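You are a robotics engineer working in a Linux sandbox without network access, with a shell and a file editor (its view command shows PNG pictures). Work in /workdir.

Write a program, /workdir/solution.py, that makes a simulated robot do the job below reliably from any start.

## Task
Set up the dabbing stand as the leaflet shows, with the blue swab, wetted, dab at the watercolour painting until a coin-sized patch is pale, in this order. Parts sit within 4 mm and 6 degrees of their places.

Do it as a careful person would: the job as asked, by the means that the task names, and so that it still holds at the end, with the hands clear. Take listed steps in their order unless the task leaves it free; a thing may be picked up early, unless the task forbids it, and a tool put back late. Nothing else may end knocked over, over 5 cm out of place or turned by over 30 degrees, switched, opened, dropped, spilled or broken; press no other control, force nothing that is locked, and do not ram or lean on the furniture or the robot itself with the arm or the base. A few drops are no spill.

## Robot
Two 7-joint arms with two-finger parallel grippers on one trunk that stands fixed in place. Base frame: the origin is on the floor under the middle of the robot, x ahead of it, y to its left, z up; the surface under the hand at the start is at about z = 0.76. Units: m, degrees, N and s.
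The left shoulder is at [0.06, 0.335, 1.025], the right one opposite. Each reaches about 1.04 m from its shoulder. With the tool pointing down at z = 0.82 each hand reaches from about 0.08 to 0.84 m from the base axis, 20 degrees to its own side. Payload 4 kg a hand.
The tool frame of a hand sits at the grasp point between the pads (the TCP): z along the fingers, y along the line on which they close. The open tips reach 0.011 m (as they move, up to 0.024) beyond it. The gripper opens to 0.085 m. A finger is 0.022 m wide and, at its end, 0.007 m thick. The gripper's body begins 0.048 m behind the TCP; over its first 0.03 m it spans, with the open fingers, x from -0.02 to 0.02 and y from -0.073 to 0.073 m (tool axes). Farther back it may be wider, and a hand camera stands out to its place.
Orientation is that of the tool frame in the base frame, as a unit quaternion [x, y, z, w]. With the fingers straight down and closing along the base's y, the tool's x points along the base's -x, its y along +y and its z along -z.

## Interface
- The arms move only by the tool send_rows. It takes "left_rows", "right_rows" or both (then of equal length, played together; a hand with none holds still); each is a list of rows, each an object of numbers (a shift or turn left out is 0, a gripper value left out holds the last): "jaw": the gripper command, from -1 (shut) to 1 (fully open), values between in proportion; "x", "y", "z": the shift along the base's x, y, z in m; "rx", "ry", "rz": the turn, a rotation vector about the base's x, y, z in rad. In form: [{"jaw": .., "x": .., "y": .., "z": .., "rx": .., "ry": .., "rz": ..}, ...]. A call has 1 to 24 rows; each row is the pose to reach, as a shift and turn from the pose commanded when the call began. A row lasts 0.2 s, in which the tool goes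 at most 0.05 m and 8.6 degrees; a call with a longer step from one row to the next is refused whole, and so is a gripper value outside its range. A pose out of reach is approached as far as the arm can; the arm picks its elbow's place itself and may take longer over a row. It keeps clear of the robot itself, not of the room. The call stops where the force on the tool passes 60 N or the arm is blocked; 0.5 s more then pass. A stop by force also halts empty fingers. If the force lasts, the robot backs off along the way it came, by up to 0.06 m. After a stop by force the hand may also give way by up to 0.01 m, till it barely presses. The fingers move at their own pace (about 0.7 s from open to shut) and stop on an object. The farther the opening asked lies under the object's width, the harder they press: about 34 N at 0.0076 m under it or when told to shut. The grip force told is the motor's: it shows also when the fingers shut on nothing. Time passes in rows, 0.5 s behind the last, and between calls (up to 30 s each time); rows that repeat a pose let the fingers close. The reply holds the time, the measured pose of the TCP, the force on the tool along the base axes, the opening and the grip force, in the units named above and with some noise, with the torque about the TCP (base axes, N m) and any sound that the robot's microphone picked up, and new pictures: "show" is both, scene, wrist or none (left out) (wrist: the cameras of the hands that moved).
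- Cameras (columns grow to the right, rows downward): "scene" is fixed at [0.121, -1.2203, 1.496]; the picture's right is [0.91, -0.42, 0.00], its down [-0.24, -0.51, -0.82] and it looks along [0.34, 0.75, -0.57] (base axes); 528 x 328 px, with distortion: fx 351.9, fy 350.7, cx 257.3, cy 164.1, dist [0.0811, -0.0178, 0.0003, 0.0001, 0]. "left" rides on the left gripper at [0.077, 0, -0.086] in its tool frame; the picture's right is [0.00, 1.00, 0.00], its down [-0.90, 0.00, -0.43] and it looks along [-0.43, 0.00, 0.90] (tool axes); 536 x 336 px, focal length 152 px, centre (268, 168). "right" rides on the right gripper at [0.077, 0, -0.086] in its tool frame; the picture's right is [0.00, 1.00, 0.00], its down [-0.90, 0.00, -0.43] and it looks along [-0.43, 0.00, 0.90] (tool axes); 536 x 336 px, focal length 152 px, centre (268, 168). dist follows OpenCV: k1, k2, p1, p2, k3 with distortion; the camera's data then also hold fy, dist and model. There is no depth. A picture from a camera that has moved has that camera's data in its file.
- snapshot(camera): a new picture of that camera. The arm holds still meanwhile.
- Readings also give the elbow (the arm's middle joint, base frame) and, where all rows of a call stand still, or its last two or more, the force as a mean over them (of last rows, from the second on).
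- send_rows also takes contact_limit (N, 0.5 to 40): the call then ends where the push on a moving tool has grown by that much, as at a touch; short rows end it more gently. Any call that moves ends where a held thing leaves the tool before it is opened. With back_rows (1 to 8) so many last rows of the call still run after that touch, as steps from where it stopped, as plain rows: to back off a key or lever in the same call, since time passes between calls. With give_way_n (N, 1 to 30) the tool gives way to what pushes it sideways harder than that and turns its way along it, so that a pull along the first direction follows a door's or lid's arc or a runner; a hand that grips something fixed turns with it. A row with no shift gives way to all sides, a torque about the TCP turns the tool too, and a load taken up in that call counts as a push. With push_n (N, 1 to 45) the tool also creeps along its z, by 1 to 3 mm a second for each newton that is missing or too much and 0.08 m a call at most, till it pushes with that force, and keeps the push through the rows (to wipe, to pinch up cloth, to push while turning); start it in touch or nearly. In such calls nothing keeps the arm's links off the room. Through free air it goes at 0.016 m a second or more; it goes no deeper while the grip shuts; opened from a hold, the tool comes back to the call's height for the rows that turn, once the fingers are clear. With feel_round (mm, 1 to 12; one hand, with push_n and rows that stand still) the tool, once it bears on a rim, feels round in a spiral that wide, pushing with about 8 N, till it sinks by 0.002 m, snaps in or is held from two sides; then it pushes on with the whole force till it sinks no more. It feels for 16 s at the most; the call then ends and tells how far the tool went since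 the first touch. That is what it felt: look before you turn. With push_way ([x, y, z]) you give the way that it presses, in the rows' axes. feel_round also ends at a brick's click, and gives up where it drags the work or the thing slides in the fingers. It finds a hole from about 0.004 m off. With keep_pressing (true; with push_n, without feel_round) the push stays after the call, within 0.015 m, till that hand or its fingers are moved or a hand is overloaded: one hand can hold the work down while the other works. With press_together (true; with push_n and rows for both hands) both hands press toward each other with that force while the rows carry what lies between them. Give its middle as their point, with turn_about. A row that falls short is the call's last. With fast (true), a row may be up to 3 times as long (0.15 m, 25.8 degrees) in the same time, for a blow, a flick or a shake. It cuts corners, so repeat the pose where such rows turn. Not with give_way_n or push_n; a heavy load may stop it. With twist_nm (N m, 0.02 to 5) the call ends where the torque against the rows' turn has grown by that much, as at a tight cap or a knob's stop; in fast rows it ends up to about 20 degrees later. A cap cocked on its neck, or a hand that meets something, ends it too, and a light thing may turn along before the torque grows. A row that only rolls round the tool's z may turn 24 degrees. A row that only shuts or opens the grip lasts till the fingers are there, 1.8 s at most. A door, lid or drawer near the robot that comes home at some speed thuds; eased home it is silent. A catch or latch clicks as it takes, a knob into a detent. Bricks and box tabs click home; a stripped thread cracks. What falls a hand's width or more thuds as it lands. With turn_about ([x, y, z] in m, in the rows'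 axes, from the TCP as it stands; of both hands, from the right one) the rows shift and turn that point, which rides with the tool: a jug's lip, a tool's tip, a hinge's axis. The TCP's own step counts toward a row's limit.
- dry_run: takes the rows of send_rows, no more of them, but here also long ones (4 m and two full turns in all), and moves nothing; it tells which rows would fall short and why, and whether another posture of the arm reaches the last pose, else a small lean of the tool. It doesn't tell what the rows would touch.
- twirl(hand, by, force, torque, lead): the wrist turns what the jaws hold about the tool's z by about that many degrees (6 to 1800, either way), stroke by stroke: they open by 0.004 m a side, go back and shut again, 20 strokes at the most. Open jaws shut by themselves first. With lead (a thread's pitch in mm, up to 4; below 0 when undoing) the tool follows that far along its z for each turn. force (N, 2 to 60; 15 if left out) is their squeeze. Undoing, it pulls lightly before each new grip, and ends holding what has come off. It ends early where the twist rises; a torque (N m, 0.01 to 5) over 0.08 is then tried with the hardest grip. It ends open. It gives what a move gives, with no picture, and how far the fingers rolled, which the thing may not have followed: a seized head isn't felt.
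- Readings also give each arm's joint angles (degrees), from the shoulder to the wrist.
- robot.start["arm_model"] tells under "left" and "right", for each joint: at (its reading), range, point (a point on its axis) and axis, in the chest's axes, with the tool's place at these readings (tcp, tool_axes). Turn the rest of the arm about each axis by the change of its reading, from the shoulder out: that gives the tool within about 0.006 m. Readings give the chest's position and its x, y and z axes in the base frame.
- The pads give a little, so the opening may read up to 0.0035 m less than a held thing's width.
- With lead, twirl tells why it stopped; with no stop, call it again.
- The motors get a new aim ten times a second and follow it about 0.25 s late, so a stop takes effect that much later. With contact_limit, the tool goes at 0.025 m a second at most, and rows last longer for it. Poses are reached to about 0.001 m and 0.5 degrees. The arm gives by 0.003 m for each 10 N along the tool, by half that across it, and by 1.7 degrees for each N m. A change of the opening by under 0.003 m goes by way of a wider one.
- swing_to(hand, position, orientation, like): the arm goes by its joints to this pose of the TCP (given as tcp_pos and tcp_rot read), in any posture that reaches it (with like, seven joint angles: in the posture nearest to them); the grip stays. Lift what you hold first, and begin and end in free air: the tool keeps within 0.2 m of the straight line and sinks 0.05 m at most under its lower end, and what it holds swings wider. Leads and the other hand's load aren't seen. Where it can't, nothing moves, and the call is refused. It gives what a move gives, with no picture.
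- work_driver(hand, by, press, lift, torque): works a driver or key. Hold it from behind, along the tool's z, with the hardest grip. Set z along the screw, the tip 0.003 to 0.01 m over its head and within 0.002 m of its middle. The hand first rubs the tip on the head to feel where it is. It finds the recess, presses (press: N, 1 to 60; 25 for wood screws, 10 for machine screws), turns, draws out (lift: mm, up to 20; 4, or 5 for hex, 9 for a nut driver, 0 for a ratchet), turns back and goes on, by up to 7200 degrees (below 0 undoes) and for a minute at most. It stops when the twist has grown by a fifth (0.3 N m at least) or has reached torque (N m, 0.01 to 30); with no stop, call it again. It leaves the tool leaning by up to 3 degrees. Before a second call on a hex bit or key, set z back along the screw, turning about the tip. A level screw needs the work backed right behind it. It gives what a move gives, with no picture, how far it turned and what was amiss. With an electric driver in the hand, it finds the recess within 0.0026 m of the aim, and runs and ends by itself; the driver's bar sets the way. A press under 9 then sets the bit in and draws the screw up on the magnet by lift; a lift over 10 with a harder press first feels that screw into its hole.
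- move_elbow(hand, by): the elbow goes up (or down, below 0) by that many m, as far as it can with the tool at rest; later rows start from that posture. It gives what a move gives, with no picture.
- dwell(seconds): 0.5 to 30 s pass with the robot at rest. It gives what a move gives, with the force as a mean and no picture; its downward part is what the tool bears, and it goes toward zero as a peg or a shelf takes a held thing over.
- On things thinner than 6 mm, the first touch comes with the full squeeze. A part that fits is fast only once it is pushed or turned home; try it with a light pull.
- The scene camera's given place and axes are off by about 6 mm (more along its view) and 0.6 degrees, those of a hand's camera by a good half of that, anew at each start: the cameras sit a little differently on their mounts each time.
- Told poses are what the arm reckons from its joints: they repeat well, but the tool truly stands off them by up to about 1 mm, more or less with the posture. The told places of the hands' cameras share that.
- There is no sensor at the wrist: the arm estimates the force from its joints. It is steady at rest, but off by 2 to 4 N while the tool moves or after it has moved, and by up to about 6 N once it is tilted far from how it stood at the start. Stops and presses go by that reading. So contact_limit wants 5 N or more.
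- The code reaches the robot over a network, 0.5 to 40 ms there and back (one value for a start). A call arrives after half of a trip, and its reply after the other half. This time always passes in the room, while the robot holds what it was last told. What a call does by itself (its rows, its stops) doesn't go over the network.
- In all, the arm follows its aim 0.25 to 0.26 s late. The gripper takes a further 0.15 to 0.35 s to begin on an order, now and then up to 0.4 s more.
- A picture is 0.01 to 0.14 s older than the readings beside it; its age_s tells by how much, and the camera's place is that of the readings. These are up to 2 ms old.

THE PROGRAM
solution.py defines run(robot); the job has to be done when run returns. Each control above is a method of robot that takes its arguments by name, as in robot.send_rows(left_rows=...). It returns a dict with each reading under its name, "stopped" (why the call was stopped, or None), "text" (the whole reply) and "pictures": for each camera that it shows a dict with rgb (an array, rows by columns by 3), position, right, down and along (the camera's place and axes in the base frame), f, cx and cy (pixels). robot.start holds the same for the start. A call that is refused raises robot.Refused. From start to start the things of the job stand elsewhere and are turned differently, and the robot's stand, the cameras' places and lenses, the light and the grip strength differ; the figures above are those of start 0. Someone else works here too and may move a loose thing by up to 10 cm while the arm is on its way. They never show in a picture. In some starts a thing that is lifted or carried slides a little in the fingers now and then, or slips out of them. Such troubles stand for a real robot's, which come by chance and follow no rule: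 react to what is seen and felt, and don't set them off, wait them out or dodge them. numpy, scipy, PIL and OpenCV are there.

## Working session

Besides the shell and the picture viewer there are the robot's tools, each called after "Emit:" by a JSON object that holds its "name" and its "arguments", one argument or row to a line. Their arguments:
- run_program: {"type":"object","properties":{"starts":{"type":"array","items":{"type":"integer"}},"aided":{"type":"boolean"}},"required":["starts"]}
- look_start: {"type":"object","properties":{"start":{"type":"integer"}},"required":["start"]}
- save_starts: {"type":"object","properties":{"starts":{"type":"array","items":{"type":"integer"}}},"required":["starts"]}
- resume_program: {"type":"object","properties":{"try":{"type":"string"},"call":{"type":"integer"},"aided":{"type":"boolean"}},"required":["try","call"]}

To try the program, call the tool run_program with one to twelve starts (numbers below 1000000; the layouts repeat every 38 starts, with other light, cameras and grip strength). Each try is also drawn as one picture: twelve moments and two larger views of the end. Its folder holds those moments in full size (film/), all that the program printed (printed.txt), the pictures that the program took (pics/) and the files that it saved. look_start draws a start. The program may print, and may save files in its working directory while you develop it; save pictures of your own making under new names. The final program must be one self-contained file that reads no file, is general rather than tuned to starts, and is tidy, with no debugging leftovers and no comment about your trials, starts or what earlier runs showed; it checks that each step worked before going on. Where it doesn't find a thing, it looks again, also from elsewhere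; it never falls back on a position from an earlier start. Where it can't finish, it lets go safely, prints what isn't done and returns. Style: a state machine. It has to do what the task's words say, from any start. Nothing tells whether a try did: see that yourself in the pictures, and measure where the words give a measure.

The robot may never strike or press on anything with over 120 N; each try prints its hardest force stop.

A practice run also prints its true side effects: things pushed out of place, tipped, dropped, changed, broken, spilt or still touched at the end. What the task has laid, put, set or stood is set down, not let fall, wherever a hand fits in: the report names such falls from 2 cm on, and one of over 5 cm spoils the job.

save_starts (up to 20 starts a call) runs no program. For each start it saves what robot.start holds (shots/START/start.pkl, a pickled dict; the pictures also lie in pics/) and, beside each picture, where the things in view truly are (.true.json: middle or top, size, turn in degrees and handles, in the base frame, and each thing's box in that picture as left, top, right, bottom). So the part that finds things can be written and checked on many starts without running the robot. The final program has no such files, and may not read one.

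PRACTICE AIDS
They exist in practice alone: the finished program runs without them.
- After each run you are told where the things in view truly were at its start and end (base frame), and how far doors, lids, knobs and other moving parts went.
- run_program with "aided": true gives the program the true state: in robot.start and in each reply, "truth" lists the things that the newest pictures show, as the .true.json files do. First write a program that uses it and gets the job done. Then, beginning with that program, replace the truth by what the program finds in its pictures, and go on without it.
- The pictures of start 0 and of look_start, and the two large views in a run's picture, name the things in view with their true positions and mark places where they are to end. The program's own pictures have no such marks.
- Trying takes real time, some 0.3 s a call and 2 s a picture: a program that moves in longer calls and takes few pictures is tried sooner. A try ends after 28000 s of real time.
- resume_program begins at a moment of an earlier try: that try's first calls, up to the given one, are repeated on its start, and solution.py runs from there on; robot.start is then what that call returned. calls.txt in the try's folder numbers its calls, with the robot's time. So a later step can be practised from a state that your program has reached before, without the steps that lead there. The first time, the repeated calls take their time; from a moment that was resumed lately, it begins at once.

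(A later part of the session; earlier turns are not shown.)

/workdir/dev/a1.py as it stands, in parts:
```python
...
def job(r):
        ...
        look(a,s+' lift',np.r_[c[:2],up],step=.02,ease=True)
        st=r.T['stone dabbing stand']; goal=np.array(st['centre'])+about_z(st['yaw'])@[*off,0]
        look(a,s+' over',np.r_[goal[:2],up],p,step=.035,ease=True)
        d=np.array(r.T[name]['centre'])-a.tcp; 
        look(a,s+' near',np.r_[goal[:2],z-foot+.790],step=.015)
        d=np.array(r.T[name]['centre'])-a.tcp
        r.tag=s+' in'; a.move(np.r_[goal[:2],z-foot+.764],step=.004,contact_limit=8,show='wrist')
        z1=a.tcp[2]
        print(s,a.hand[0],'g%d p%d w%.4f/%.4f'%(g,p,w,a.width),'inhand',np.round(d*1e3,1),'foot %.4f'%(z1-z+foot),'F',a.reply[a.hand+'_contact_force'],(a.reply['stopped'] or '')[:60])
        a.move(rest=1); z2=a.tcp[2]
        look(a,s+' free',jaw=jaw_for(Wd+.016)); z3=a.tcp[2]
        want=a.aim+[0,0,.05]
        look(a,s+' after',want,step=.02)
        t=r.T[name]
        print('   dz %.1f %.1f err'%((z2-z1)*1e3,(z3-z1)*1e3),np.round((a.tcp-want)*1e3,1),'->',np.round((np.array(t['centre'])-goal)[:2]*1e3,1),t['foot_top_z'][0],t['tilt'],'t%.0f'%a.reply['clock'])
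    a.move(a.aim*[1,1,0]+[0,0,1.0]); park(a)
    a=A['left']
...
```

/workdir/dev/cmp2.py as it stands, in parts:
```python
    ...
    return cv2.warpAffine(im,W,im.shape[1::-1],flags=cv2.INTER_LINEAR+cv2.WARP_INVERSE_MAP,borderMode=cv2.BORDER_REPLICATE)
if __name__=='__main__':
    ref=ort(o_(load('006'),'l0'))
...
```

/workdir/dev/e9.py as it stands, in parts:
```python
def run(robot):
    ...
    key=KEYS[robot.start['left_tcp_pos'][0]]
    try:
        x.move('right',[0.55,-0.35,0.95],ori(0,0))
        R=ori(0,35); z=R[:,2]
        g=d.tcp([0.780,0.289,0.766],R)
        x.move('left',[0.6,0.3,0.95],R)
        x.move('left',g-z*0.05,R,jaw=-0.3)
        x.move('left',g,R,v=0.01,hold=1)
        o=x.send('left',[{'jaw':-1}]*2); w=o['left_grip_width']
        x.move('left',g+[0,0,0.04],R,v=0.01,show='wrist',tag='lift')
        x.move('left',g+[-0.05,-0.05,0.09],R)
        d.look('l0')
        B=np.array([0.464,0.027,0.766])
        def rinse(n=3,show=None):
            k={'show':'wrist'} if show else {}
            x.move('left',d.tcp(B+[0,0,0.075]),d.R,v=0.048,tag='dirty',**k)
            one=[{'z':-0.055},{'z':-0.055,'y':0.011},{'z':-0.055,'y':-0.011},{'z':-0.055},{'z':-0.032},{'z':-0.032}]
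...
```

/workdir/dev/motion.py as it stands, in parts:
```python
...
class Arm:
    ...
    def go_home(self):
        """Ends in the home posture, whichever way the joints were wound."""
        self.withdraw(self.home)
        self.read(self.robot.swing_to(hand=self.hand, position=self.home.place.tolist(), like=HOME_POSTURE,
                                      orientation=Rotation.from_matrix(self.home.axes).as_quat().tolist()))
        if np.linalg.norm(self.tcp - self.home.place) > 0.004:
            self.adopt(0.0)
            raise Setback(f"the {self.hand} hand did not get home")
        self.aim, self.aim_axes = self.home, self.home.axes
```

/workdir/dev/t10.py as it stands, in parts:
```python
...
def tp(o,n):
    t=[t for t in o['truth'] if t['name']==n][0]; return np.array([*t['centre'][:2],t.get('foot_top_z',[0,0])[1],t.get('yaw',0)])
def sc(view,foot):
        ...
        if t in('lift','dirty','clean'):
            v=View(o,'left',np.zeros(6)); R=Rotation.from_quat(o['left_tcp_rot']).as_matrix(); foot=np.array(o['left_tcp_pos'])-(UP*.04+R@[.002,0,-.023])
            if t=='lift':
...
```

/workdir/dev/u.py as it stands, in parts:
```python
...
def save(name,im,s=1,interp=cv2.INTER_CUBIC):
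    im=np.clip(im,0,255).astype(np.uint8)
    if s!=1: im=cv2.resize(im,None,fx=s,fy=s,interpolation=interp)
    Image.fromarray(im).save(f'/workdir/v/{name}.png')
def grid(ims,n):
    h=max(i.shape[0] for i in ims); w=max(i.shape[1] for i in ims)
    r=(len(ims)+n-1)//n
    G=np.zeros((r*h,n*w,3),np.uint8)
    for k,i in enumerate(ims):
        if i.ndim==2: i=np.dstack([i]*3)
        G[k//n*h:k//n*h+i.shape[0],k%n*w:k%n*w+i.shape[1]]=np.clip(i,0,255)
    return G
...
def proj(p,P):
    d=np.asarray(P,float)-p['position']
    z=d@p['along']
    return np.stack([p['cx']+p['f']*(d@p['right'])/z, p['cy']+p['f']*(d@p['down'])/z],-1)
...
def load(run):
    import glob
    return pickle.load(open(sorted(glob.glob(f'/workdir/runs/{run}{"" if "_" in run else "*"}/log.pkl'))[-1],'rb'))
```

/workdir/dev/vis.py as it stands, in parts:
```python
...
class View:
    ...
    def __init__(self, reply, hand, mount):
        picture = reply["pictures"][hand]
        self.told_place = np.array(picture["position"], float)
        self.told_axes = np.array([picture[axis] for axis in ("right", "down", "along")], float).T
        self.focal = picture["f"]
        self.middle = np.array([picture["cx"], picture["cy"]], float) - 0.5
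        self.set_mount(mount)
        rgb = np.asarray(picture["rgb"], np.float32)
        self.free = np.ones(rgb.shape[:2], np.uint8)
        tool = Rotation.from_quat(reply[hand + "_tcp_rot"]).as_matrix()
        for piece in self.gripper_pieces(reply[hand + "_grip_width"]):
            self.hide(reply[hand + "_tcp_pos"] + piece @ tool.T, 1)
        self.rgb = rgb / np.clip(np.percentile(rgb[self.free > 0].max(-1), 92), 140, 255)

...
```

Emit:
{"name": "run_program", "arguments": {
  "starts": [2,3,5,9],
  "aided": true
}}

```text
start 2: the program ran to its end; ended at 274 s after 126 calls; force stops 0; side effects: none; picture: runs/016_start2/film.png
truly, at the start (base frame, m): stone dabbing stand middle [0.479, -0.144, 0.772], turned -92.0 degrees; pink blotting block middle [0.318, -0.174, 0.774], turned 32.0 degrees; yellow rinse cup middle [0.329, -0.267, 0.782], turned 143.0 degrees; blue water cup middle [0.452, 0.106, 0.788], turned -122.0 degrees; black swab pot middle [0.352, -0.071, 0.78], turned 139.0 degrees; blue swab middle [0.77, 0.286, 0.803], turned -114.0 degrees; watercolour painting middle [0.729, -0.222, 0.761], its own corners [[0.627, -0.074, 0.76], [0.627, -0.37, 0.76], [0.83, -0.37, 0.76], [0.83, -0.074, 0.76]], 100% lying open; blue cup board middle [0.494, 0.084, 0.765], turned -100.0 degrees; yellow cup board middle [0.431, -0.416, 0.765], turned -73.0 degrees; bottom strip of masking tape middle [0.627, -0.156, 0.76], its own corners [[0.615, -0.066, 0.76], [0.615, -0.246, 0.76], [0.639, -0.245, 0.761], [0.638, -0.066, 0.76]], 100% lying open; folded paper towel middle [0.643, -0.338, 0.763], its own corners [[0.567, -0.391, 0.761], [0.638, -0.434, 0.761], [0.636, -0.432, 0.761], [0.566, -0.39, 0.761]], 35% lying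 open; right strip of masking tape middle [0.728, -0.226, 0.761], its own corners [[0.628, -0.216, 0.76], [0.628, -0.239, 0.761], [0.828, -0.237, 0.761], [0.829, -0.214, 0.76]], 100% lying open; pencil sketch of a flower middle [0.705, -0.366, 0.76], its own corners [[0.578, -0.236, 0.76], [0.545, -0.448, 0.76], [0.83, -0.497, 0.76], [0.869, -0.279, 0.76]], 100% lying open; paint box lid middle [0.75, 0.161, 0.763], turned to 180.0 degrees (shut 0.0, open 180.0); stone swab holder middle [0.77, 0.286, 0.772], turned -114.0 degrees; painting rag middle [0.647, 0.458, 0.761], its own corners [[0.528, 0.576, 0.761], [0.536, 0.339, 0.761], [0.757, 0.344, 0.761], [0.75, 0.581, 0.761]], 100% lying open
truly, at the end (base frame, m): stone dabbing stand middle [0.476, -0.151, 0.772], turned -93.0 degrees; pink blotting block middle [0.502, -0.153, 0.786], turned 87.0 degrees; yellow rinse cup middle [0.48, -0.066, 0.794], turned 142.0 degrees; blue water cup middle [0.455, 0.106, 0.788], turned -129.0 degrees; black swab pot middle [0.447, -0.15, 0.792], turned 137.0 degrees; watercolour painting middle [0.729, -0.222, 0.761], its own corners [[0.627, -0.074, 0.76], [0.627, -0.37, 0.76], [0.83, -0.37, 0.76], [0.83, -0.074, 0.76]], 100% lying open; yellow cup board middle [0.431, -0.416, 0.765], turned -73.0 degrees; dabbing stand leaflet middle [0.654, -0.72, 0.893], turned -90.0 degrees; painting rag middle [0.647, 0.458, 0.761], its own corners [[0.528, 0.576, 0.761], [0.536, 0.339, 0.761], [0.757, 0.344, 0.761], [0.75, 0.581, 0.761]], 100% lying open
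truly, parts that move: paint box lid turns from 0 (shut) to 180 (open) degrees: 180 at the start, 180 to 180 on the way, 180 at the end
The pink block sits in its recess.
The black pot sits in its recess.
The yellow cup sits in its recess.
seat_part: the blue cup doesn't go into its recess
seat_part: the right hand fell short
seat_part: the blue cup doesn't go into its recess
seat_part: the blue cup doesn't go into its recess
seat_part: the blue cup doesn't go into its recess
seat_part: the right hand fell short
Not done: the blue cup isn't in the stand; the patch isn't pale.

start 3: the program ran to its end; ended at 187 s after 85 calls; force stops 0; side effects: none; picture: runs/016_start3/film.png
truly, at the start (base frame, m): stone dabbing stand middle [0.38, -0.044, 0.772], turned -178.0 degrees; pink blotting block middle [0.425, -0.161, 0.774], turned 99.0 degrees; yellow rinse cup middle [0.381, -0.333, 0.788], turned -33.0 degrees; blue water cup middle [0.381, 0.141, 0.788], turned -131.0 degrees; black swab pot middle [0.268, -0.188, 0.78], turned 44.0 degrees; blue swab middle [0.711, 0.333, 0.803], turned -104.0 degrees; watercolour painting middle [0.679, -0.172, 0.761], its own corners [[0.577, -0.024, 0.76], [0.577, -0.32, 0.76], [0.78, -0.32, 0.76], [0.78, -0.024, 0.76]], 100% lying open; folded paper towel middle [0.593, -0.288, 0.763], its own corners [[0.517, -0.341, 0.761], [0.588, -0.383, 0.761], [0.586, -0.382, 0.761], [0.516, -0.34, 0.761]], 35% lying open; yellow cup board middle [0.347, -0.311, 0.765], turned -94.0 degrees; bottom strip of masking tape middle [0.577, -0.106, 0.76], its own corners [[0.565, -0.016, 0.76], [0.565, -0.196, 0.76], [0.589, -0.195, 0.761], [0.588, -0.016, 0.76]], 100% lying open; pencil sketch of a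 flower middle [0.655, -0.316, 0.76], its own corners [[0.528, -0.186, 0.76], [0.495, -0.398, 0.76], [0.78, -0.447, 0.76], [0.819, -0.229, 0.76]], 100% lying open; blue cup board middle [0.433, 0.15, 0.765], turned -103.0 degrees; used cotton swab middle [0.649, -0.061, 0.765], turned -62.0 degrees; mister's pump head middle [0.846, -0.304, 0.872], slid to -0.0 (shut 0.0, open 0.005); faceted jar of clean water middle [0.842, -0.187, 0.81], turned -78.0 degrees; small water mister middle [0.846, -0.304, 0.81], turned -90.0 degrees
truly, at the end (base frame, m): stone dabbing stand middle [0.38, -0.045, 0.772], turned -178.0 degrees; pink blotting block middle [0.426, -0.162, 0.774], turned 96.0 degrees; yellow rinse cup middle [0.381, -0.333, 0.788], turned -33.0 degrees; blue water cup middle [0.381, 0.141, 0.788], turned -131.0 degrees; black swab pot middle [0.268, -0.188, 0.78], turned 44.0 degrees; watercolour painting middle [0.679, -0.172, 0.761], its own corners [[0.577, -0.024, 0.76], [0.577, -0.32, 0.76], [0.78, -0.32, 0.76], [0.78, -0.024, 0.76]], 100% lying open; dabbing stand leaflet middle [0.533, -0.652, 0.893], turned -87.0 degrees; yellow cup board middle [0.347, -0.311, 0.765], turned -94.0 degrees; painting rag middle [0.597, 0.508, 0.761], its own corners [[0.479, 0.627, 0.761], [0.486, 0.389, 0.761], [0.707, 0.394, 0.761], [0.7, 0.631, 0.761]], 100% lying open
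truly, parts that move: mister's pump head slides from 0 (shut) to 5 (open) mm: -0 at the start, -0 to -0 on the way, -0 at the end; paint box lid turns from 0 (shut) to 180 (open) degrees: 180 at the start, 180 to 180 on the way, 180 at the end
seat_part: the pink block doesn't go into its recess
seat_part: the pink block doesn't go into its recess
seat_part: the pink block doesn't go into its recess
seat_part: the pink block doesn't go into its recess
seat_part: the pink block doesn't go into its recess
seat_part: the pink block doesn't go into its recess
Not done: the pink block isn't in the stand; the black pot isn't in the stand; the yellow cup isn't in the stand; the blue cup isn't in the stand; the patch isn't pale.

start 5: the program ran to its end; ended at 213 s after 102 calls; force stops 0; side effects: none; picture: runs/016_start5/film.png
truly, at the start (base frame, m): stone dabbing stand middle [0.422, -0.049, 0.772], turned -85.0 degrees; pink blotting block middle [0.34, -0.279, 0.78], turned -121.0 degrees; yellow rinse cup middle [0.284, -0.076, 0.782], turned -135.0 degrees; blue water cup middle [0.459, 0.163, 0.788], turned -106.0 degrees; black swab pot middle [0.38, 0.329, 0.78], turned -107.0 degrees; blue swab middle [0.681, 0.382, 0.803], turned -104.0 degrees; watercolour painting middle [0.679, -0.122, 0.761], its own corners [[0.577, 0.027, 0.76], [0.577, -0.27, 0.76], [0.78, -0.27, 0.76], [0.78, 0.027, 0.76]], 100% lying open; blue cup board middle [0.418, 0.174, 0.765], turned -106.0 degrees; stone swab holder middle [0.681, 0.382, 0.772], turned -104.0 degrees; paint box lid middle [0.7, 0.261, 0.763], turned to 180.0 degrees (shut 0.0, open 180.0); bottom strip of masking tape middle [0.577, -0.056, 0.76], its own corners [[0.565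, 0.035, 0.76], [0.565, -0.146, 0.76], [0.589, -0.145, 0.761], [0.588, 0.035, 0.76]], 100% lying open; round brush no. 6 middle [0.711, 0.17, 0.77], turned -1.0 degrees; painting rag middle [0.597, 0.558, 0.761], its own corners [[0.478, 0.677, 0.761], [0.486, 0.439, 0.761], [0.707, 0.444, 0.761], [0.7, 0.681, 0.761]], 100% lying open; used cotton swab middle [0.649, -0.011, 0.765], turned -62.0 degrees; watercolour paint box middle [0.703, 0.109, 0.767], turned -89.0 degrees; folded paper towel middle [0.593, -0.238, 0.763], its own corners [[0.517, -0.291, 0.761], [0.588, -0.333, 0.761], [0.586, -0.332, 0.761], [0.516, -0.29, 0.761]], 35% lying open
truly, at the end (base frame, m): stone dabbing stand middle [0.422, -0.049, 0.772], turned -85.0 degrees; pink blotting block middle [0.449, -0.048, 0.786], turned -85.0 degrees; yellow rinse cup middle [0.414, 0.035, 0.794], turned -115.0 degrees; blue water cup middle [0.43, -0.135, 0.794], turned -99.0 degrees; black swab pot middle [0.394, -0.052, 0.792], turned -147.0 degrees; watercolour painting middle [0.679, -0.122, 0.761], its own corners [[0.577, 0.027, 0.76], [0.577, -0.27, 0.76], [0.78, -0.27, 0.76], [0.78, 0.027, 0.76]], 100% lying open; dabbing stand leaflet middle [0.622, -0.611, 0.893], turned -88.0 degrees; painting rag middle [0.597, 0.558, 0.761], its own corners [[0.478, 0.677, 0.761], [0.486, 0.439, 0.761], [0.707, 0.444, 0.761], [0.7, 0.681, 0.761]], 100% lying open; yellow cup board middle [0.337, -0.29, 0.765], turned -100.0 degrees
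truly, parts that move: paint box lid turns from 0 (shut) to 180 (open) degrees: 180 at the start, 180 to 180 on the way, 180 at the end
The pink block sits in its recess.
The black pot sits in its recess.
The yellow cup sits in its recess.
The blue cup sits in its recess.
Not done: the patch isn't pale.

start 9: the program ran to its end; ended at 209 s after 102 calls; force stops 0; side effects: none; picture: runs/016_start9/film.png
truly, at the start (base frame, m): stone dabbing stand middle [0.431, -0.099, 0.772], turned -23.0 degrees; pink blotting block middle [0.417, -0.468, 0.774], turned -9.0 degrees; yellow rinse cup middle [0.387, -0.334, 0.788], turned 41.0 degrees; blue water cup middle [0.508, 0.083, 0.788], turned -95.0 degrees; black swab pot middle [0.448, 0.182, 0.78], turned 151.0 degrees; blue swab middle [0.776, 0.283, 0.803], turned -82.0 degrees; watercolour painting middle [0.729, -0.222, 0.761], its own corners [[0.627, -0.073, 0.76], [0.627, -0.37, 0.76], [0.83, -0.37, 0.76], [0.83, -0.073, 0.76]], 100% lying open; yellow cup board middle [0.413, -0.345, 0.765], turned -89.0 degrees; bottom strip of masking tape middle [0.627, -0.156, 0.76], its own corners [[0.615, -0.065, 0.76], [0.615, -0.246, 0.76], [0.639, -0.245, 0.761], [0.638, -0.065, 0.76]], 100% lying open; folded paper towel middle [0.643, -0.338, 0.763], its own corners [[0.567, -0.391, 0.761], [0.638, -0.433, 0.761], [0.636, -0.432, 0.761], [0.566, -0.39, 0.761]], 35% lying open; blue cup board middle [0.48, 0.07, 0.765], turned -90.0 degrees; pencil sketch of a flower middle [0.706, -0.366, 0.76], its own corners [[0.578, -0.236, 0.76], [0.545, -0.448, 0.76], [0.83, -0.497, 0.76], [0.869, -0.279, 0.76]], 100% lying open; paint box lid middle [0.75, 0.161, 0.763], turned to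 180.0 degrees (shut 0.0, open 180.0); watercolour paint box middle [0.753, 0.009, 0.767], turned -89.0 degrees
truly, at the end (base frame, m): stone dabbing stand middle [0.431, -0.099, 0.772], turned -23.0 degrees; pink blotting block middle [0.441, -0.075, 0.786], turned -24.0 degrees; yellow rinse cup middle [0.353, -0.064, 0.794], turned 79.0 degrees; blue water cup middle [0.509, -0.132, 0.794], turned -103.0 degrees; black swab pot middle [0.42, -0.124, 0.792], turned 173.0 degrees; watercolour painting middle [0.729, -0.222, 0.761], its own corners [[0.627, -0.073, 0.76], [0.627, -0.37, 0.76], [0.83, -0.37, 0.76], [0.83, -0.073, 0.76]], 100% lying open; yellow cup board middle [0.413, -0.345, 0.765], turned -89.0 degrees; dabbing stand leaflet middle [0.626, -0.706, 0.893], turned -92.0 degrees; painting rag middle [0.647, 0.458, 0.761], its own corners [[0.528, 0.577, 0.761], [0.536, 0.339, 0.761], [0.757, 0.344, 0.761], [0.75, 0.581, 0.761]], 100% lying open
truly, parts that move: paint box lid turns from 0 (shut) to 180 (open) degrees: 180 at the start, 180 to 180 on the way, 180 at the end
The pink block sits in its recess.
The black pot sits in its recess.
The yellow cup sits in its recess.
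The blue cup sits in its recess.
Not done: the patch isn't pale.
```

```bash
cd /workdir/dev; cat > r.py <<'E'
import sys, pickle, glob, numpy as np
from u import *
from scipy.spatial.transform import Rotation
np.set_printoptions(precision=4,suppress=True,linewidth=200)
def rec(run): return pickle.load(open(glob.glob(f'/workdir/runs/{run}/rec.pkl')[0],'rb'))
SH={'block':'pink blotting block','pot':'black swab pot','yellow':'yellow rinse cup','blue':'blue water cup','stand':'stone dabbing stand','swab':'blue swab','holder':'stone swab holder'}
NM={'pink block':'block','black pot':'pot','yellow cup':'yellow','blue cup':'blue','stand':'stand','swab holder':'holder'}
def tr(o,n):
    for t in o.get('truth') or []:
        if t['name']==SH.get(n,n): return t
def dump(run,a=0,b=10**9,hand=None):
    R=rec(run); pics={c:o for t,o,c in R['log']}; prev=None
    for i,(n,tag,k,o,txt) in enumerate(R['calls']):
        h=hand
        if h is None:
            h='right'
            if prev is not None and 'left_tcp_pos' in o:
                dl=np.linalg.norm(np.subtract(o['left_tcp_pos'],prev['left_tcp_pos']))+abs(o['left_grip_width']-prev['left_grip_width']); dr=np.linalg.norm(np.subtract(o['right_tcp_pos'],prev['right_tcp_pos']))+abs(o['right_grip_width']-prev['right_grip_width'])
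                h=('left' if dl>dr else 'right') if max(dl,dr)>0.0004 else last
            last=h
        if 'left_tcp_pos' in o: prev=o
        if not a<=i<=b: continue
        if n=='dry_run': print(i,'dry',tag,txt[:110].replace('\n',' ')); continue
        M=Rotation.from_quat(o[h+'_tcp_rot']).as_matrix()
        print(i,f"{o['clock']:.0f}s",tag[-42:],h[0],np.array(o[h+'_tcp_pos']),f"y{np.degrees(np.arctan2(-M[0,1],M[1,1])):.0f} t{np.degrees(np.arccos(min(1,-M[2,2]))):.1f} w{o[h+'_grip_width']:.4f}",'F',np.array(o[h+'_contact_force']).round(0),{a:b for a,b in k.items() if a not in('show','position','orientation','like','hand')} or '',(o['stopped'] or '')[:40],txt[:230] if 'push_n' in k else '')
        for c,fn,name,nv,pose,m,v in R['fits']:
            if c==i:
                t=tr(pics[c],NM[name]) if c in pics else None
                e=''
                if t and 'foot_top_z' in t: e=f"err {(pose[:3]-np.r_[t['centre'][:2],t['foot_top_z'][1]])*1000} {(pose[3]-t.get('yaw',0)+90)%180-90:.1f}"
                print('      fit',fn,name,nv,pose[:3],f'{pose[3]:.1f} m{m:.2f} v{v:.2f}',e)
if __name__=='__main__':
    with np.printoptions(precision=4): dump(sys.argv[1],*map(int,sys.argv[2:4]))
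E
python3 r.py 016_start3 18 42 | cut -c1-330
```

```text
18 40s calibrate/use/withdraw/go r [ 0.3295 -0.5803  1.0197] y-70 t0.0 w0.0852 F [0. 1. 1.]   
19 43s use/go_home/withdraw/go l [0.4005 0.2193 1.0997] y0 t0.4 w0.0852 F [-0. -1. -0.]   
20 43s _run_code/calibrate/use/go_home l [0.4001 0.2198 1.0995] y0 t0.4 w0.0852 F [ 0. -1.  0.]   
21 46s un_module_as_main/_run_code/calibrate/look l [ 0.3797 -0.044   0.9602] y-35 t0.2 w0.0852 F [-1. -2.  0.]   
      fit fit_stand stand 1 [ 0.3795 -0.042   0.7788] 182.2 m1.00 v1.00 err [-0.5337  2.0302 -5.2472] 0.2
22 47s un_module_as_main/_run_code/calibrate/look l [ 0.3789 -0.0416  0.8748] y-35 t0.2 w0.0852 F [-0. -4.  0.]   
23 51s un_module_as_main/_run_code/calibrate/look l [ 0.3794 -0.0419  0.9003] y50 t0.0 w0.0852 F [ 0. -2. -1.]   
24 55s un_module_as_main/_run_code/calibrate/look l [ 0.3798 -0.0422  0.8753] y130 t0.3 w0.0852 F [ 0. -2. -2.]   
      fit calibrate stand 4 [ 0.3795 -0.0447  0.784 ] 182.0 m0.98 v0.93 err [-0.4928 -0.7454  0.0139] -0.0
25 56s pick_part/use/withdraw/go l [ 0.3794 -0.042   0.8901] y130 t0.3 w0.0852 F [-0. -1. -3.]   
26 58s pick_part/use/withdraw/go l [ 0.3799 -0.042   0.9505] y130 t0.3 w0.0852 F [ 2. -3. -1.]   
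27 62s pick_part/use/withdraw/go l [0.3294 0.5802 1.0201] y70 t0.3 w0.0852 F [ 0. -0.  1.]   
28 65s use/go_home/withdraw/go r [ 0.4004 -0.2201  1.1001] y0 t0.3 w0.0852 F [ 0. -1.  1.]   
29 66s _run_code/pick_part/use/go_home r [ 0.4002 -0.2199  1.0997] y-0 t0.2 w0.0852 F [ 0. -1.  2.]   
30 68s un_module_as_main/_run_code/pick_part/look r [ 0.4643 -0.1683  0.9302] y-9 t0.0 w0.0852 F [-0. -1.  2.]   
      fit sight_part pink block 1 [ 0.4258 -0.1594  0.7887] 96.1 m0.80 v1.00 err [0.8089 1.5732 0.7118] -2.9
31 dry _run_code/pick_part/plan_grasp/can_pass every row is in reach
32 72s un_module_as_main/_run_code/pick_part/look r [ 0.4263 -0.1597  0.8388] y-84 t0.0 w0.0564 F [ 0. -0.  0.]   
      fit pick_part pink block 2 [ 0.4255 -0.1595  0.7911] 96.2 m0.81 v1.00 err [0.5468 1.5227 3.1038] -2.8
33 73s _run_code/pick_part/close_on/go r [ 0.4252 -0.1593  0.8197] y-84 t0.0 w0.0560 F [-0. -0.  2.]   
34 75s _run_code/pick_part/close_on/go r [ 0.4257 -0.1596  0.7982] y-84 t0.2 w0.0560 F [-0.  1.  2.] {'contact_limit': 10}  
      fit close_on pink block 1 [ 0.4255 -0.1589  0.791 ] 96.3 m1.00 v1.00 err [0.4994 2.0745 2.9913] -2.7
35 77s _run_code/pick_part/close_on/grip r [ 0.4258 -0.1596  0.7985] y-84 t0.2 w0.0360 F [-0.  1.  1.]   
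      fit part_in_hand pink block 1 [ 0.4258 -0.1595  0.7899] -83.8 m0.83 v0.45 err [0.7839 1.5485 1.9038] -0.8
      fit part_in_hand pink block 1 [ 0.4258 -0.1595  0.7899] -83.8 m0.79 v0.45 err [0.7839 1.5485 1.9029] -0.8
      fit part_in_hand pink block 1 [ 0.4258 -0.1595  0.7805] -83.8 m0.21 v0.53 err [ 0.7839  1.5485 -7.5104] -0.8
      fit part_in_hand pink block 1 [ 0.4258 -0.1595  0.782 ] -83.8 m0.18 v0.52 err [ 0.7839  1.5485 -5.9705] -0.8
36 78s _run_module_as_main/_run_code/seat_part/go r [ 0.4265 -0.1595  0.8707] y-84 t0.0 w0.0360 F [ 1. -1.  2.]   
37 82s un_module_as_main/_run_code/seat_part/look r [ 0.381  -0.072   0.8701] y2 t0.3 w0.0360 F [-0. -1.  1.]   
      fit part_in_hand pink block 1 [ 0.3809 -0.072   0.8621] 2.0 m0.59 v0.45 err [-1.1493 -0.0052  6.1178] -0.0
      fit part_in_hand pink block 1 [ 0.3809 -0.072   0.8572] 2.0 m0.55 v0.48 err [-1.1493 -0.0052  1.2365] -0.0
      fit part_in_hand pink block 1 [ 0.3809 -0.072   0.8572] 2.0 m0.55 v0.48 err [-1.1493 -0.0052  1.2236] -0.0
      fit part_in_hand pink block 1 [ 0.3809 -0.072   0.8474] 2.0 m0.15 v0.53 err [-1.1493 -0.0052 -8.6324] -0.0
      fit fit_stand stand 1 [ 0.3813 -0.0442  0.7838] 179.3 m1.00 v0.55 err [ 1.2633 -0.1998 -0.227 ] -2.7
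38 84s _run_module_as_main/_run_code/seat_part/go r [ 0.3812 -0.0718  0.8569] y-1 t0.0 w0.0360 F [ 1. -0.  2.]   
39 86s _run_module_as_main/_run_code/seat_part/go r [ 0.3808 -0.0714  0.8266] y-1 t0.0 w0.0360 F [ 0. -1.  3.] {'contact_limit': 8}  
40 87s _run_module_as_main/_run_code/seat_part/go r [ 0.3809 -0.0713  0.8264] y-1 t0.4 w0.0360 F [-0. -1.  3.] {'contact_limit': 7} stopped in row 4 (right hand): the force 
      fit part_in_hand pink block 1 [ 0.3808 -0.0713  0.8174] -0.7 m0.27 v0.47 err [-1.2494 -0.2982  5.3577] 0.3
      fit part_in_hand pink block 1 [ 0.3808 -0.0713  0.814 ] -0.7 m0.58 v0.48 err [-1.2494 -0.2982  2.0112] 0.3
      fit part_in_hand pink block 1 [ 0.3808 -0.0713  0.8138] -0.7 m0.52 v0.48 err [-1.2494 -0.2982  1.8001] 0.3
      fit part_in_hand pink block 1 [ 0.3808 -0.0713  0.8059] -0.7 m0.23 v0.55 err [-1.2494 -0.2982 -6.1422] 0.3
41 93s _run_module_as_main/_run_code/seat_part r [ 0.3806 -0.0718  0.8153] y1 t0.4 w0.0360 F [-1.  1.  4.] {'push_n': 10, 'feel_round': 4} stopped in row 3 (right hand): it sank a clock: 93.2
left_tcp_pos: [0.3294, 0.5801, 1.0201]
left_tcp_rot: [-0.575, 0.818, -0.002, -0.001]
left_contact_force: [0.8, -1.8, -1.6]
left_mean force: [0.99, -1.15, 0.0]
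left_ft_torque: [0.19, 0.39, -0.04]
left_grip_width: 0.0852
      fit part_in_hand pink block 1 [ 0.3805 -0.0718  0.8033] 0.9 m0.56 v0.50 err [-1.5494  0.1976  1.3383] -0.1
      fit part_in_hand pink block 1 [ 0.3805 -0.0718  0.803 ] 0.9 m0.50 v0.50 err [-1.5494  0.1976  0.9667] -0.1
      fit part_in_hand pink block 1 [ 0.3805 -0.0718  0.7937] 0.9 m0.29 v0.53 err [-1.5494  0.1976 -8.2642] -0.1
      fit part_in_hand pink block 1 [ 0.3805 -0.0718  0.788 ] 0.9 m0.46 v0.58 err [ -1.5494   0.1976 -14.0126] -0.1
42 94s _run_module_as_main/_run_code/decide r [ 0.3806 -0.0718  0.8152] y1 t0.3 w0.0360 F [-1.  0.  4.] {'contact_limit': 40}  
```

```bash
cd /workdir/dev; python3 r.py 016_start3 0 17 | cut -c1-230; python3 - <<'E'
from r import *
for s in (2,3,5,9):
    R=rec(f'016_start{s}'); print(s,{h:np.r_[m[:3]*1000,np.degrees(m[3:])].round(2) for h,m in R['mount'].items()})
E
python3 r.py 016_start2 | grep -n "calibrate stand\|pick_part .* 2 \|fit_stand" | cut -c1-200
```

```text
0 0s _run_module_as_main/_run_code r [ 0.4848 -0.2476  1.0505] y-0 t0.3 w0.0852 F [0. 0. 0.]   
1 1s _run_code/get_ready/withdraw/go l [0.3999 0.2203 1.0994] y-0 t0.2 w0.0852 F [ 1. -2.  1.]   
2 3s _run_code/get_ready/withdraw/go r [ 0.3995 -0.2195  1.0998] y-0 t0.3 w0.0852 F [ 0. -2. -0.]   
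3 4s use/go_home/withdraw/go r [ 0.3999 -0.2196  1.0997] y-0 t0.3 w0.0852 F [ 0. -2. -1.]   
4 7s _run_code/get_ready/use/go_home l [0.4003 0.2201 1.0999] y0 t0.3 w0.0852 F [ 1. -3. -1.]   
5 8s un_module_as_main/_run_code/get_ready/look l [0.3994 0.2202 1.0601] y-0 t0.2 w0.0852 F [ 0. -2.  0.]   
      fit fit_stand stand 1 [ 0.379  -0.0422  0.7797] 2.1 m0.79 v1.00 err [-1.0499  1.8468 -4.3167] 0.1
      fit fit_stand stand 1 [ 0.3789 -0.0419  0.7799] 182.1 m1.00 v1.00 err [-1.076   2.0507 -4.1483] 0.1
      fit fit_stand stand 1 [0.552  0.4938 0.784 ] 65.5 m0.09 v0.88 err [172.0266 537.8086   0.0101] 63.5
      fit fit_stand stand 1 [0.5588 0.488  0.7841] 236.0 m0.08 v0.84 err [178.8385 531.9516   0.0818] 54.0
      fit fit_stand stand 1 [0.6248 0.1661 0.784 ] 82.2 m0.21 v0.85 err [244.8107 210.0593  -0.0412] 80.2
      fit fit_stand stand 1 [0.6282 0.1481 0.784 ] 253.8 m0.16 v0.83 err [248.204  192.1267  -0.0416] 71.8
6 14s get_ready/use/withdraw/go l [0.3296 0.5806 1.0198] y70 t0.2 w0.0852 F [-1. -2. -1.]   
7 15s use/go_home/withdraw/go l [0.3299 0.5802 1.02  ] y70 t0.1 w0.0852 F [ 1. -3. -1.]   
8 16s _run_code/get_ready/use/go_home r [ 0.4    -0.2203  1.1001] y-0 t0.1 w0.0852 F [-0.  1.  1.]   
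9 18s un_module_as_main/_run_code/get_ready/look r [ 0.3995 -0.2198  1.0604] y-0 t0.1 w0.0852 F [ 0. -0.  1.]   
      fit fit_stand stand 1 [ 0.3815 -0.045   0.7836] 2.1 m0.80 v1.00 err [ 1.493  -1.0072 -0.3603] 0.1
      fit fit_stand stand 1 [ 0.3815 -0.045   0.7837] 182.0 m1.00 v1.00 err [ 1.4999 -1.0416 -0.3223] 0.0
      fit fit_stand stand 1 [ 0.3566 -0.3093  0.7839] 175.9 m0.33 v1.00 err [ -23.446  -265.2875   -0.1374] -6.1
      fit fit_stand stand 1 [ 0.3423 -0.307   0.7911] 356.4 m0.38 v1.00 err [ -37.7089 -263.0356    7.0609] -5.6
10 21s use/go_home/withdraw/go r [ 0.3999 -0.2203  1.1002] y-0 t0.1 w0.0852 F [1. 0. 2.]   
11 22s _run_code/calibrate/use/go_home r [ 0.3998 -0.2204  1.0999] y-0 t0.1 w0.0852 F [1. 0. 3.]   
12 24s un_module_as_main/_run_code/calibrate/look r [ 0.3782 -0.042   0.9598] y28 t0.0 w0.0852 F [-1. -1.  2.]   
      fit fit_stand stand 1 [ 0.3814 -0.0438  0.7842] 182.1 m1.00 v1.00 err [1.3779 0.2223 0.1933] 0.1
13 26s un_module_as_main/_run_code/calibrate/look r [ 0.3808 -0.0432  0.875 ] y27 t0.1 w0.0852 F [ 1. -1.  2.]   
14 30s un_module_as_main/_run_code/calibrate/look r [ 0.3813 -0.0434  0.9002] y-58 t0.1 w0.0852 F [1. 1. 2.]   
15 33s un_module_as_main/_run_code/calibrate/look r [ 0.3814 -0.0439  0.8751] y-138 t0.2 w0.0852 F [ 0. -1.  1.]   
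      fit calibrate stand 4 [ 0.3802 -0.0442  0.784 ] 179.3 m1.00 v0.93 err [ 0.1977 -0.2469 -0.0152] -2.7
16 34s calibrate/use/withdraw/go r [ 0.3814 -0.0441  0.8901] y-138 t0.1 w0.0852 F [-0. -0.  1.]   
17 36s calibrate/use/withdraw/go r [ 0.3808 -0.0441  0.9501] y-138 t0.1 w0.0852 F [-1. -1.  1.]   
2 {'left': array([ 0.55, -2.47,  6.15, -0.04, -0.38,  0.11]), 'right': array([-0.05,  0.98, -1.47, -0.12,  0.88, -1.57])}
3 {'left': array([-1.82,  4.5 , -4.31,  0.12, -0.11,  0.18]), 'right': array([ 3.87, -1.51, -0.62, -0.1 , -1.15,  2.51])}
5 {'left': array([ 2.4 ,  2.  ,  5.92,  0.01, -0.05, -0.31]), 'right': array([ 0.49,  0.2 ,  1.37,  0.53,  0.44, -1.37])}
9 {'left': array([-3.06,  2.19, -5.26,  0.05, -0.03,  0.02]), 'right': array([ 0.89,  3.01,  1.58, -0.04, -0.29,  0.06])}
7:      fit fit_stand stand 1 [0.5792 0.4481 0.784 ] 91.4 m0.36 v0.76 err [100.2357 592.0751  -0.0474] 3.4
8:      fit fit_stand stand 1 [0.5925 0.4612 0.7667] 271.2 m0.43 v0.71 err [113.5142 605.2114 -17.3447] 3.2
9:      fit fit_stand stand 1 [ 0.4778 -0.1435  0.7876] 87.7 m0.79 v1.00 err [-1.1896  0.5266  3.6453] -0.3
10:      fit fit_stand stand 1 [ 0.4777 -0.1433  0.7878] 267.7 m1.00 v1.00 err [-1.2858  0.6756  3.8153] -0.3
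11:      fit fit_stand stand 1 [0.4636 0.0923 0.784 ] 170.0 m0.36 v0.94 err [-15.3803 236.2778  -0.0216] 82.0
12:      fit fit_stand stand 1 [0.4533 0.0941 0.784 ] 350.0 m0.34 v0.95 err [-25.738  238.1285   0.0041] 82.0
17:      fit fit_stand stand 1 [ 0.4769 -0.1477  0.7809] 88.2 m0.79 v1.00 err [-2.1147 -3.7237 -3.0709] 0.2
18:      fit fit_stand stand 1 [ 0.4768 -0.1478  0.7811] 268.2 m0.99 v1.00 err [-2.177  -3.7556 -2.9103] 0.2
19:      fit fit_stand stand 1 [ 0.3975 -0.4182  0.7868] 16.8 m0.44 v1.00 err [ -81.5427 -274.1833    2.7513] -71.2
20:      fit fit_stand stand 1 [ 0.3973 -0.4181  0.7868] 196.7 m0.44 v1.00 err [ -81.7211 -274.0864    2.8112] -71.3
24:      fit fit_stand stand 1 [ 0.4774 -0.1471  0.7819] 268.2 m1.00 v1.00 err [-1.5551 -3.0841 -2.1203] 0.2
28:      fit calibrate stand 4 [ 0.4778 -0.1441  0.784 ] 269.9 m0.88 v0.94 err [-1.2002 -0.0854 -0.0044] 1.9
35:      fit fit_stand stand 1 [ 0.4783 -0.1435  0.7908] 267.9 m1.00 v1.00 err [-0.7199  0.5169  6.8114] -0.1
39:      fit calibrate stand 4 [ 0.4782 -0.1448  0.784 ] 267.6 m1.00 v0.93 err [-0.7816 -0.8491  0.0191] -0.4
51:      fit pick_part pink block 2 [ 0.3174 -0.1745  0.7861] 33.7 m1.00 v1.00 err [-0.5676 -0.45   -1.9275] 1.7
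66:      fit fit_stand stand 1 [ 0.4777 -0.1452  0.7838] 269.9 m1.00 v0.83 err [-1.2868 -1.1694 -0.1983] 1.9
80:      fit fit_stand stand 1 [ 0.4777 -0.1451  0.784 ] 269.8 m1.00 v0.76 err [-1.2718 -1.0645 -0.0241] 1.8
90:      fit pick_part black pot 2 [ 0.3518 -0.0712  0.798 ] 0.0 m0.90 v1.00 err [-0.2077 -0.2151 -1.9795] 41.0
105:      fit fit_stand stand 1 [ 0.478  -0.1435  0.7839] 269.9 m0.99 v0.57 err [-0.9543  0.5024 -0.1481] 1.9
119:      fit fit_stand stand 1 [ 0.478  -0.1433  0.7841] 269.9 m0.99 v0.51 err [-0.9567  0.6952  0.0538] 1.9
129:      fit pick_part yellow cup 2 [ 0.3288 -0.2667  0.804 ] 0.0 m0.84 v1.00 err [-0.1786  0.2557  0.0175] 37.0
144:      fit fit_stand stand 1 [ 0.4798 -0.1443  0.7841] 270.1 m0.90 v0.40 err [ 0.81   -0.3265  0.1033] 2.1
158:      fit fit_stand stand 1 [ 0.4798 -0.1446  0.7837] 270.0 m0.94 v0.38 err [ 0.8451 -0.6426 -0.2719] 2.0
168:      fit pick_part blue cup 2 [0.4514 0.1061 0.8092] 0.0 m0.80 v1.00 err [-0.5704  0.0975 -0.7932] -58.0
183:      fit fit_stand stand 1 [ 0.4751 -0.1438  0.7834] 269.9 m0.94 v0.36 err [-3.9078  0.2243 -0.5961] 1.9
212:      fit fit_stand stand 1 [ 0.4731 -0.1447  0.7835] 268.8 m1.00 v0.32 err [-2.9273  0.3436 -0.5411] 1.8
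238:      fit fit_stand stand 1 [ 0.473  -0.1446  0.7836] 268.8 m1.00 v0.32 err [-2.9912  0.361  -0.3866] 1.8
264:      fit fit_stand stand 1 [ 0.4732 -0.1447  0.7834] 268.8 m1.00 v0.32 err [-2.7625  0.3334 -0.6451] 1.8
```

```bash
cd /workdir/dev; python3 r.py 016_start2 66 96 | grep -v "part_in_hand\|^left_" | cut -c1-210; python3 - <<'E'
from r import *
R=rec('016_start2'); ims=[]
for t,o,c in R['log']:
    if 72<=c<=92 and 'seat_part' in t:
        h=list(o['pictures'])[0]; ims.append(lab(np.asarray(o['pictures'][h]['rgb'])[90:336,100:436],c)); t=tr(o,'blue'); print(c,t and (t['centre'],t.get('tilt'),t.get('foot_top_z')), tr(o,'stand')['centre'],tr(o,'stand')['yaw'])
save('a',grid(ims[:6],3))
E
```

```text
66 128s un_module_as_main/_run_code/pick_part/look r [ 0.3284 -0.2679  0.8535] y-30 t0.3 w0.0725 F [-2. -0.  1.]   
      fit pick_part yellow cup 2 [ 0.3288 -0.2667  0.804 ] 0.0 m0.84 v1.00 err [-0.1786  0.2557  0.0175] 37.0
67 130s _run_code/pick_part/close_on/go r [ 0.3289 -0.2668  0.8302] y-30 t0.3 w0.0725 F [-2. -0.  1.]   
68 132s _run_code/pick_part/close_on/go r [ 0.3288 -0.2664  0.7975] y-30 t0.3 w0.0725 F [-1. -1.  2.] {'contact_limit': 10}  
      fit close_on yellow cup 1 [ 0.3291 -0.2664  0.804 ] 0.0 m0.88 v1.00 err [ 0.1082  0.6475 -0.0333] 37.0
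69 134s _run_code/pick_part/close_on/grip r [ 0.3287 -0.2666  0.7973] y-30 t0.3 w0.0516 F [-1. -0.  2.]   
70 136s _run_module_as_main/_run_code/seat_part/go r [ 0.3287 -0.2672  0.8726] y-30 t0.1 w0.0516 F [-1.  1. -2.]   
71 138s un_module_as_main/_run_code/seat_part/look r [ 0.4779 -0.0579  0.8717] y-30 t0.1 w0.0516 F [-2. -1. -0.]   
      fit fit_stand stand 1 [ 0.4798 -0.1443  0.7841] 270.1 m0.90 v0.40 err [ 0.81   -0.3265  0.1033] 2.1
72 140s _run_module_as_main/_run_code/seat_part/go r [ 0.4795 -0.0591  0.8581] y-30 t0.1 w0.0516 F [-1. -1.  0.]   
73 142s _run_module_as_main/_run_code/seat_part/go r [ 0.4794 -0.0593  0.8278] y-30 t0.1 w0.0516 F [-1. -0.  0.] {'contact_limit': 8}  
74 145s _run_module_as_main/_run_code/seat_part/go r [ 0.4798 -0.0591  0.8094] y-30 t0.1 w0.0516 F [-1. -1.  2.] {'contact_limit': 7} stopped in row 11 (right hand): the forc 
75 146s un_module_as_main/_run_code/seat_part/grip r [ 0.4785 -0.0587  0.8093] y-30 t0.1 w0.0640 F [-1. -1.  1.]   
76 148s un_module_as_main/_run_code/seat_part/look r [ 0.4789 -0.0592  0.8709] y-30 t0.2 w0.0640 F [-0.  0. -0.]   
      fit fit_stand stand 1 [ 0.4798 -0.1446  0.7837] 270.0 m0.94 v0.38 err [ 0.8451 -0.6426 -0.2719] 2.0
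      fit sits yellow cup 1 [ 0.4797 -0.059   0.816 ] 270.0 m1.00 v1.00 err [-1.2971 -0.0407 -0.011 ] -53.0
77 149s use/go_home/withdraw/go r [ 0.4784 -0.059   0.89  ] y-30 t0.2 w0.0640 F [-0.  0. -2.]   
78 150s use/go_home/withdraw/go r [ 0.4785 -0.0594  0.9499] y-30 t0.1 w0.0640 F [-1. -0. -2.]   
79 152s use/go_home/withdraw/go r [ 0.399  -0.2197  1.0997] y-0 t0.3 w0.0640 F [-0.  0. -1.]   
80 153s _run_code/pick_part/use/go_home r [ 0.3999 -0.2203  1.0997] y0 t0.2 w0.0640 F [-1.  0. -0.]   
81 156s un_module_as_main/_run_code/pick_part/look r [0.4862 0.1055 0.9296] y13 t0.2 w0.0640 F [-2. -1.  0.]   
      fit sight_part blue cup 1 [0.4519 0.1052 0.8045] 0.0 m0.96 v1.00 err [-0.0778 -0.7645 -5.5189] -58.0
82 dry _run_code/pick_part/plan_grasp/can_pass every row is in reach
83 158s un_module_as_main/_run_code/pick_part/look r [0.4518 0.105  0.8545] y-0 t0.2 w0.0720 F [-1. -0.  0.]   
      fit pick_part blue cup 2 [0.4514 0.1061 0.8092] 0.0 m0.80 v1.00 err [-0.5704  0.0975 -0.7932] -58.0
84 159s _run_code/pick_part/close_on/go r [0.4516 0.1061 0.8356] y-0 t0.2 w0.0720 F [-0. -0.  1.]   
85 161s _run_code/pick_part/close_on/go r [0.4513 0.1063 0.8022] y-0 t0.2 w0.0720 F [0. 0. 1.] {'contact_limit': 10}  
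      fit close_on blue cup 1 [0.4513 0.1063 0.8092] 0.0 m0.70 v1.00 err [-0.6794  0.3224 -0.8344] -58.0
86 163s _run_code/pick_part/close_on/grip r [0.4513 0.1062 0.8024] y-0 t0.2 w0.0516 F [-0.  0.  1.]   
87 165s _run_module_as_main/_run_code/seat_part/go r [0.4511 0.1061 0.8725] y-0 t0.2 w0.0516 F [-1. -0. -5.]   
88 168s un_module_as_main/_run_code/seat_part/look r [ 0.4798 -0.2298  0.8717] y-45 t0.0 w0.0516 F [ 0. -1. -1.]   
      fit fit_stand stand 1 [ 0.4751 -0.1438  0.7834] 269.9 m0.94 v0.36 err [-3.9078  0.2243 -0.5961] 1.9
89 169s _run_module_as_main/_run_code/seat_part/go r [ 0.4745 -0.2288  0.8521] y-45 t0.1 w0.0516 F [-0. -1.  0.]   
90 172s _run_module_as_main/_run_code/seat_part/go r [ 0.4745 -0.2281  0.8222] y-45 t0.0 w0.0516 F [ 0. -0.  0.] {'contact_limit': 8}  
91 174s _run_module_as_main/_run_code/seat_part/go r [ 0.4753 -0.2294  0.8084] y-45 t0.0 w0.0516 F [-1. -2.  1.] {'contact_limit': 7} stopped in row 9 (right hand): the force 
92 191s _run_module_as_main/_run_code/seat_part r [ 0.469  -0.2278  0.8067] y-41 t0.3 w0.0512 F [-2.  0.  8.] {'push_n': 10, 'feel_round': 4}  clock: 191.2
l
93 192s _run_module_as_main/_run_code/decide r [ 0.4691 -0.2281  0.8066] y-41 t0.2 w0.0512 F [-1.  0.  8.] {'contact_limit': 40}  
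94 194s _run_module_as_main/_run_code/seat_part/go r [ 0.469  -0.2292  0.8557] y-41 t0.2 w0.0512 F [-1.  2. -2.]   
95 194s _run_module_as_main/_run_code/decide r [ 0.4689 -0.229   0.8553] y-41 t0.4 w0.0512 F [-1.  2. -1.] {'contact_limit': 40}  
96 195s _run_module_as_main/_run_code/seat_part/go r [ 0.4685 -0.2289  0.8598] y-41 t0.3 w0.0512 F [-1.  2. -2.]   
74 ([0.452, 0.106, 0.788], 0, [0.766, 0.81]) [0.479, -0.144, 0.772] -92.0
76 ([0.452, 0.106, 0.788], 0, [0.766, 0.81]) [0.479, -0.144, 0.772] -92.0
88 ([0.48, -0.23, 0.857], 0, [0.835, 0.879]) [0.479, -0.144, 0.772] -92.0
91 ([0.476, -0.23, 0.794], 0, [0.772, 0.816]) [0.479, -0.144, 0.772] -92.0
92 ([0.471, -0.23, 0.794], 0, [0.772, 0.816]) [0.476, -0.145, 0.772] -93.0
```

View /workdir/v/a.png

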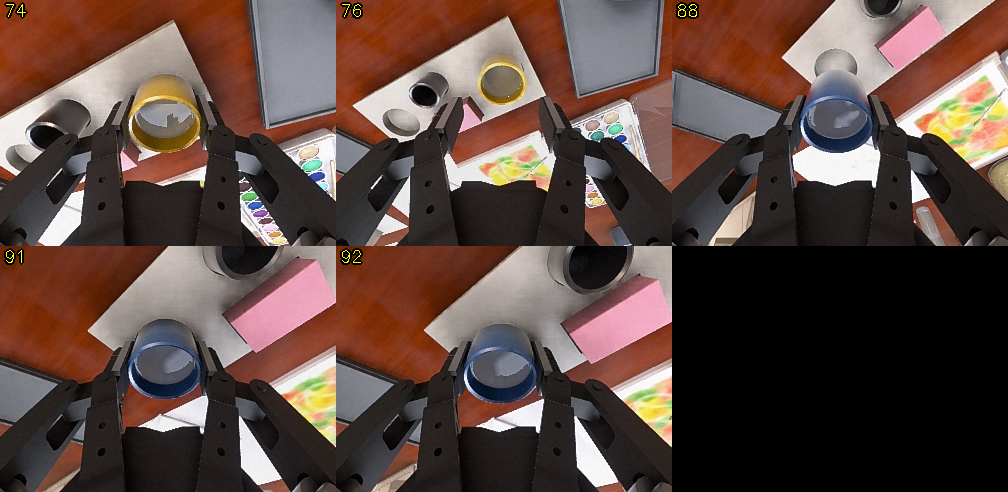

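```bash
cd /workdir/dev; python3 r.py 016_start2 86 92 | grep  "part_in_hand" | cut -c1-130; python3 - <<'E'
from r import *
ims=[]
for run,cs in (('016_start2',(86,88,91,69)),('016_start3',(35,37,40,41))):
  R=rec(run)
  for t,o,c in R['log']:
    if c in cs:
        h=list(o['pictures'])[0]; ims.append(lab(cv2.resize(np.asarray(o['pictures'][h]['rgb'])[130:270,188:348],None,fx=2,fy=2,interpolation=cv2.INTER_CUBIC),c))
save('a',grid(ims,4))
E
```

```text
      fit part_in_hand blue cup 1 [0.4514 0.1062 0.8089] 0.0 m0.61 v0.68 err [-0.5704  0.2    -1.0532] -58.0
      fit part_in_hand blue cup 1 [0.4514 0.1062 0.8079] 0.0 m0.32 v0.68 err [-0.5704  0.2    -2.1085] -58.0
      fit part_in_hand blue cup 1 [0.4514 0.1062 0.8009] 0.0 m0.72 v0.71 err [-0.5704  0.2    -9.1088] -58.0
      fit part_in_hand blue cup 1 [0.4514 0.1062 0.7969] 0.0 m0.12 v0.75 err [ -0.5704   0.2    -13.1276] -58.0
      fit part_in_hand blue cup 1 [ 0.4799 -0.2299  0.8789] -45.0 m0.13 v0.68 err [-0.1083  0.1084 -0.1099] -58.0
      fit part_in_hand blue cup 1 [ 0.4799 -0.2299  0.8771] -45.0 m0.97 v0.68 err [-0.1083  0.1084 -1.8883] -58.0
      fit part_in_hand blue cup 1 [ 0.4799 -0.2299  0.8676] -45.0 m0.59 v0.73 err [ -0.1083   0.1084 -11.4332] -58.0
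      fit part_in_hand blue cup 1 [ 0.4799 -0.2299  0.8673] -45.0 m0.59 v0.73 err [ -0.1083   0.1084 -11.6689] -58.0
      fit part_in_hand blue cup 1 [ 0.4754 -0.2295  0.8232] -44.9 m0.03 v0.64 err [-0.6082  0.5085  7.1707] -57.9
      fit part_in_hand blue cup 1 [ 0.4754 -0.2295  0.8152] -44.9 m0.82 v0.68 err [-0.6082  0.5085 -0.7925] -57.9
      fit part_in_hand blue cup 1 [ 0.4754 -0.2295  0.8152] -44.9 m0.82 v0.68 err [-0.6082  0.5085 -0.8013] -57.9
      fit part_in_hand blue cup 1 [ 0.4754 -0.2295  0.8068] -44.9 m0.54 v0.70 err [-0.6082  0.5085 -9.1772] -57.9
      fit part_in_hand blue cup 1 [ 0.4691 -0.2279  0.8194] -41.5 m0.19 v0.64 err [-1.9029  2.1142  3.4417] -53.5
      fit part_in_hand blue cup 1 [ 0.4691 -0.2279  0.8175] -41.5 m0.69 v0.64 err [-1.9029  2.1142  1.485 ] -53.5
      fit part_in_hand blue cup 1 [ 0.4691 -0.2279  0.8105] -41.5 m0.18 v0.68 err [-1.9029  2.1142 -5.4876] -53.5
      fit part_in_hand blue cup 1 [ 0.4691 -0.2279  0.8063] -41.5 m0.40 v0.71 err [-1.9029  2.1142 -9.7086] -53.5
```

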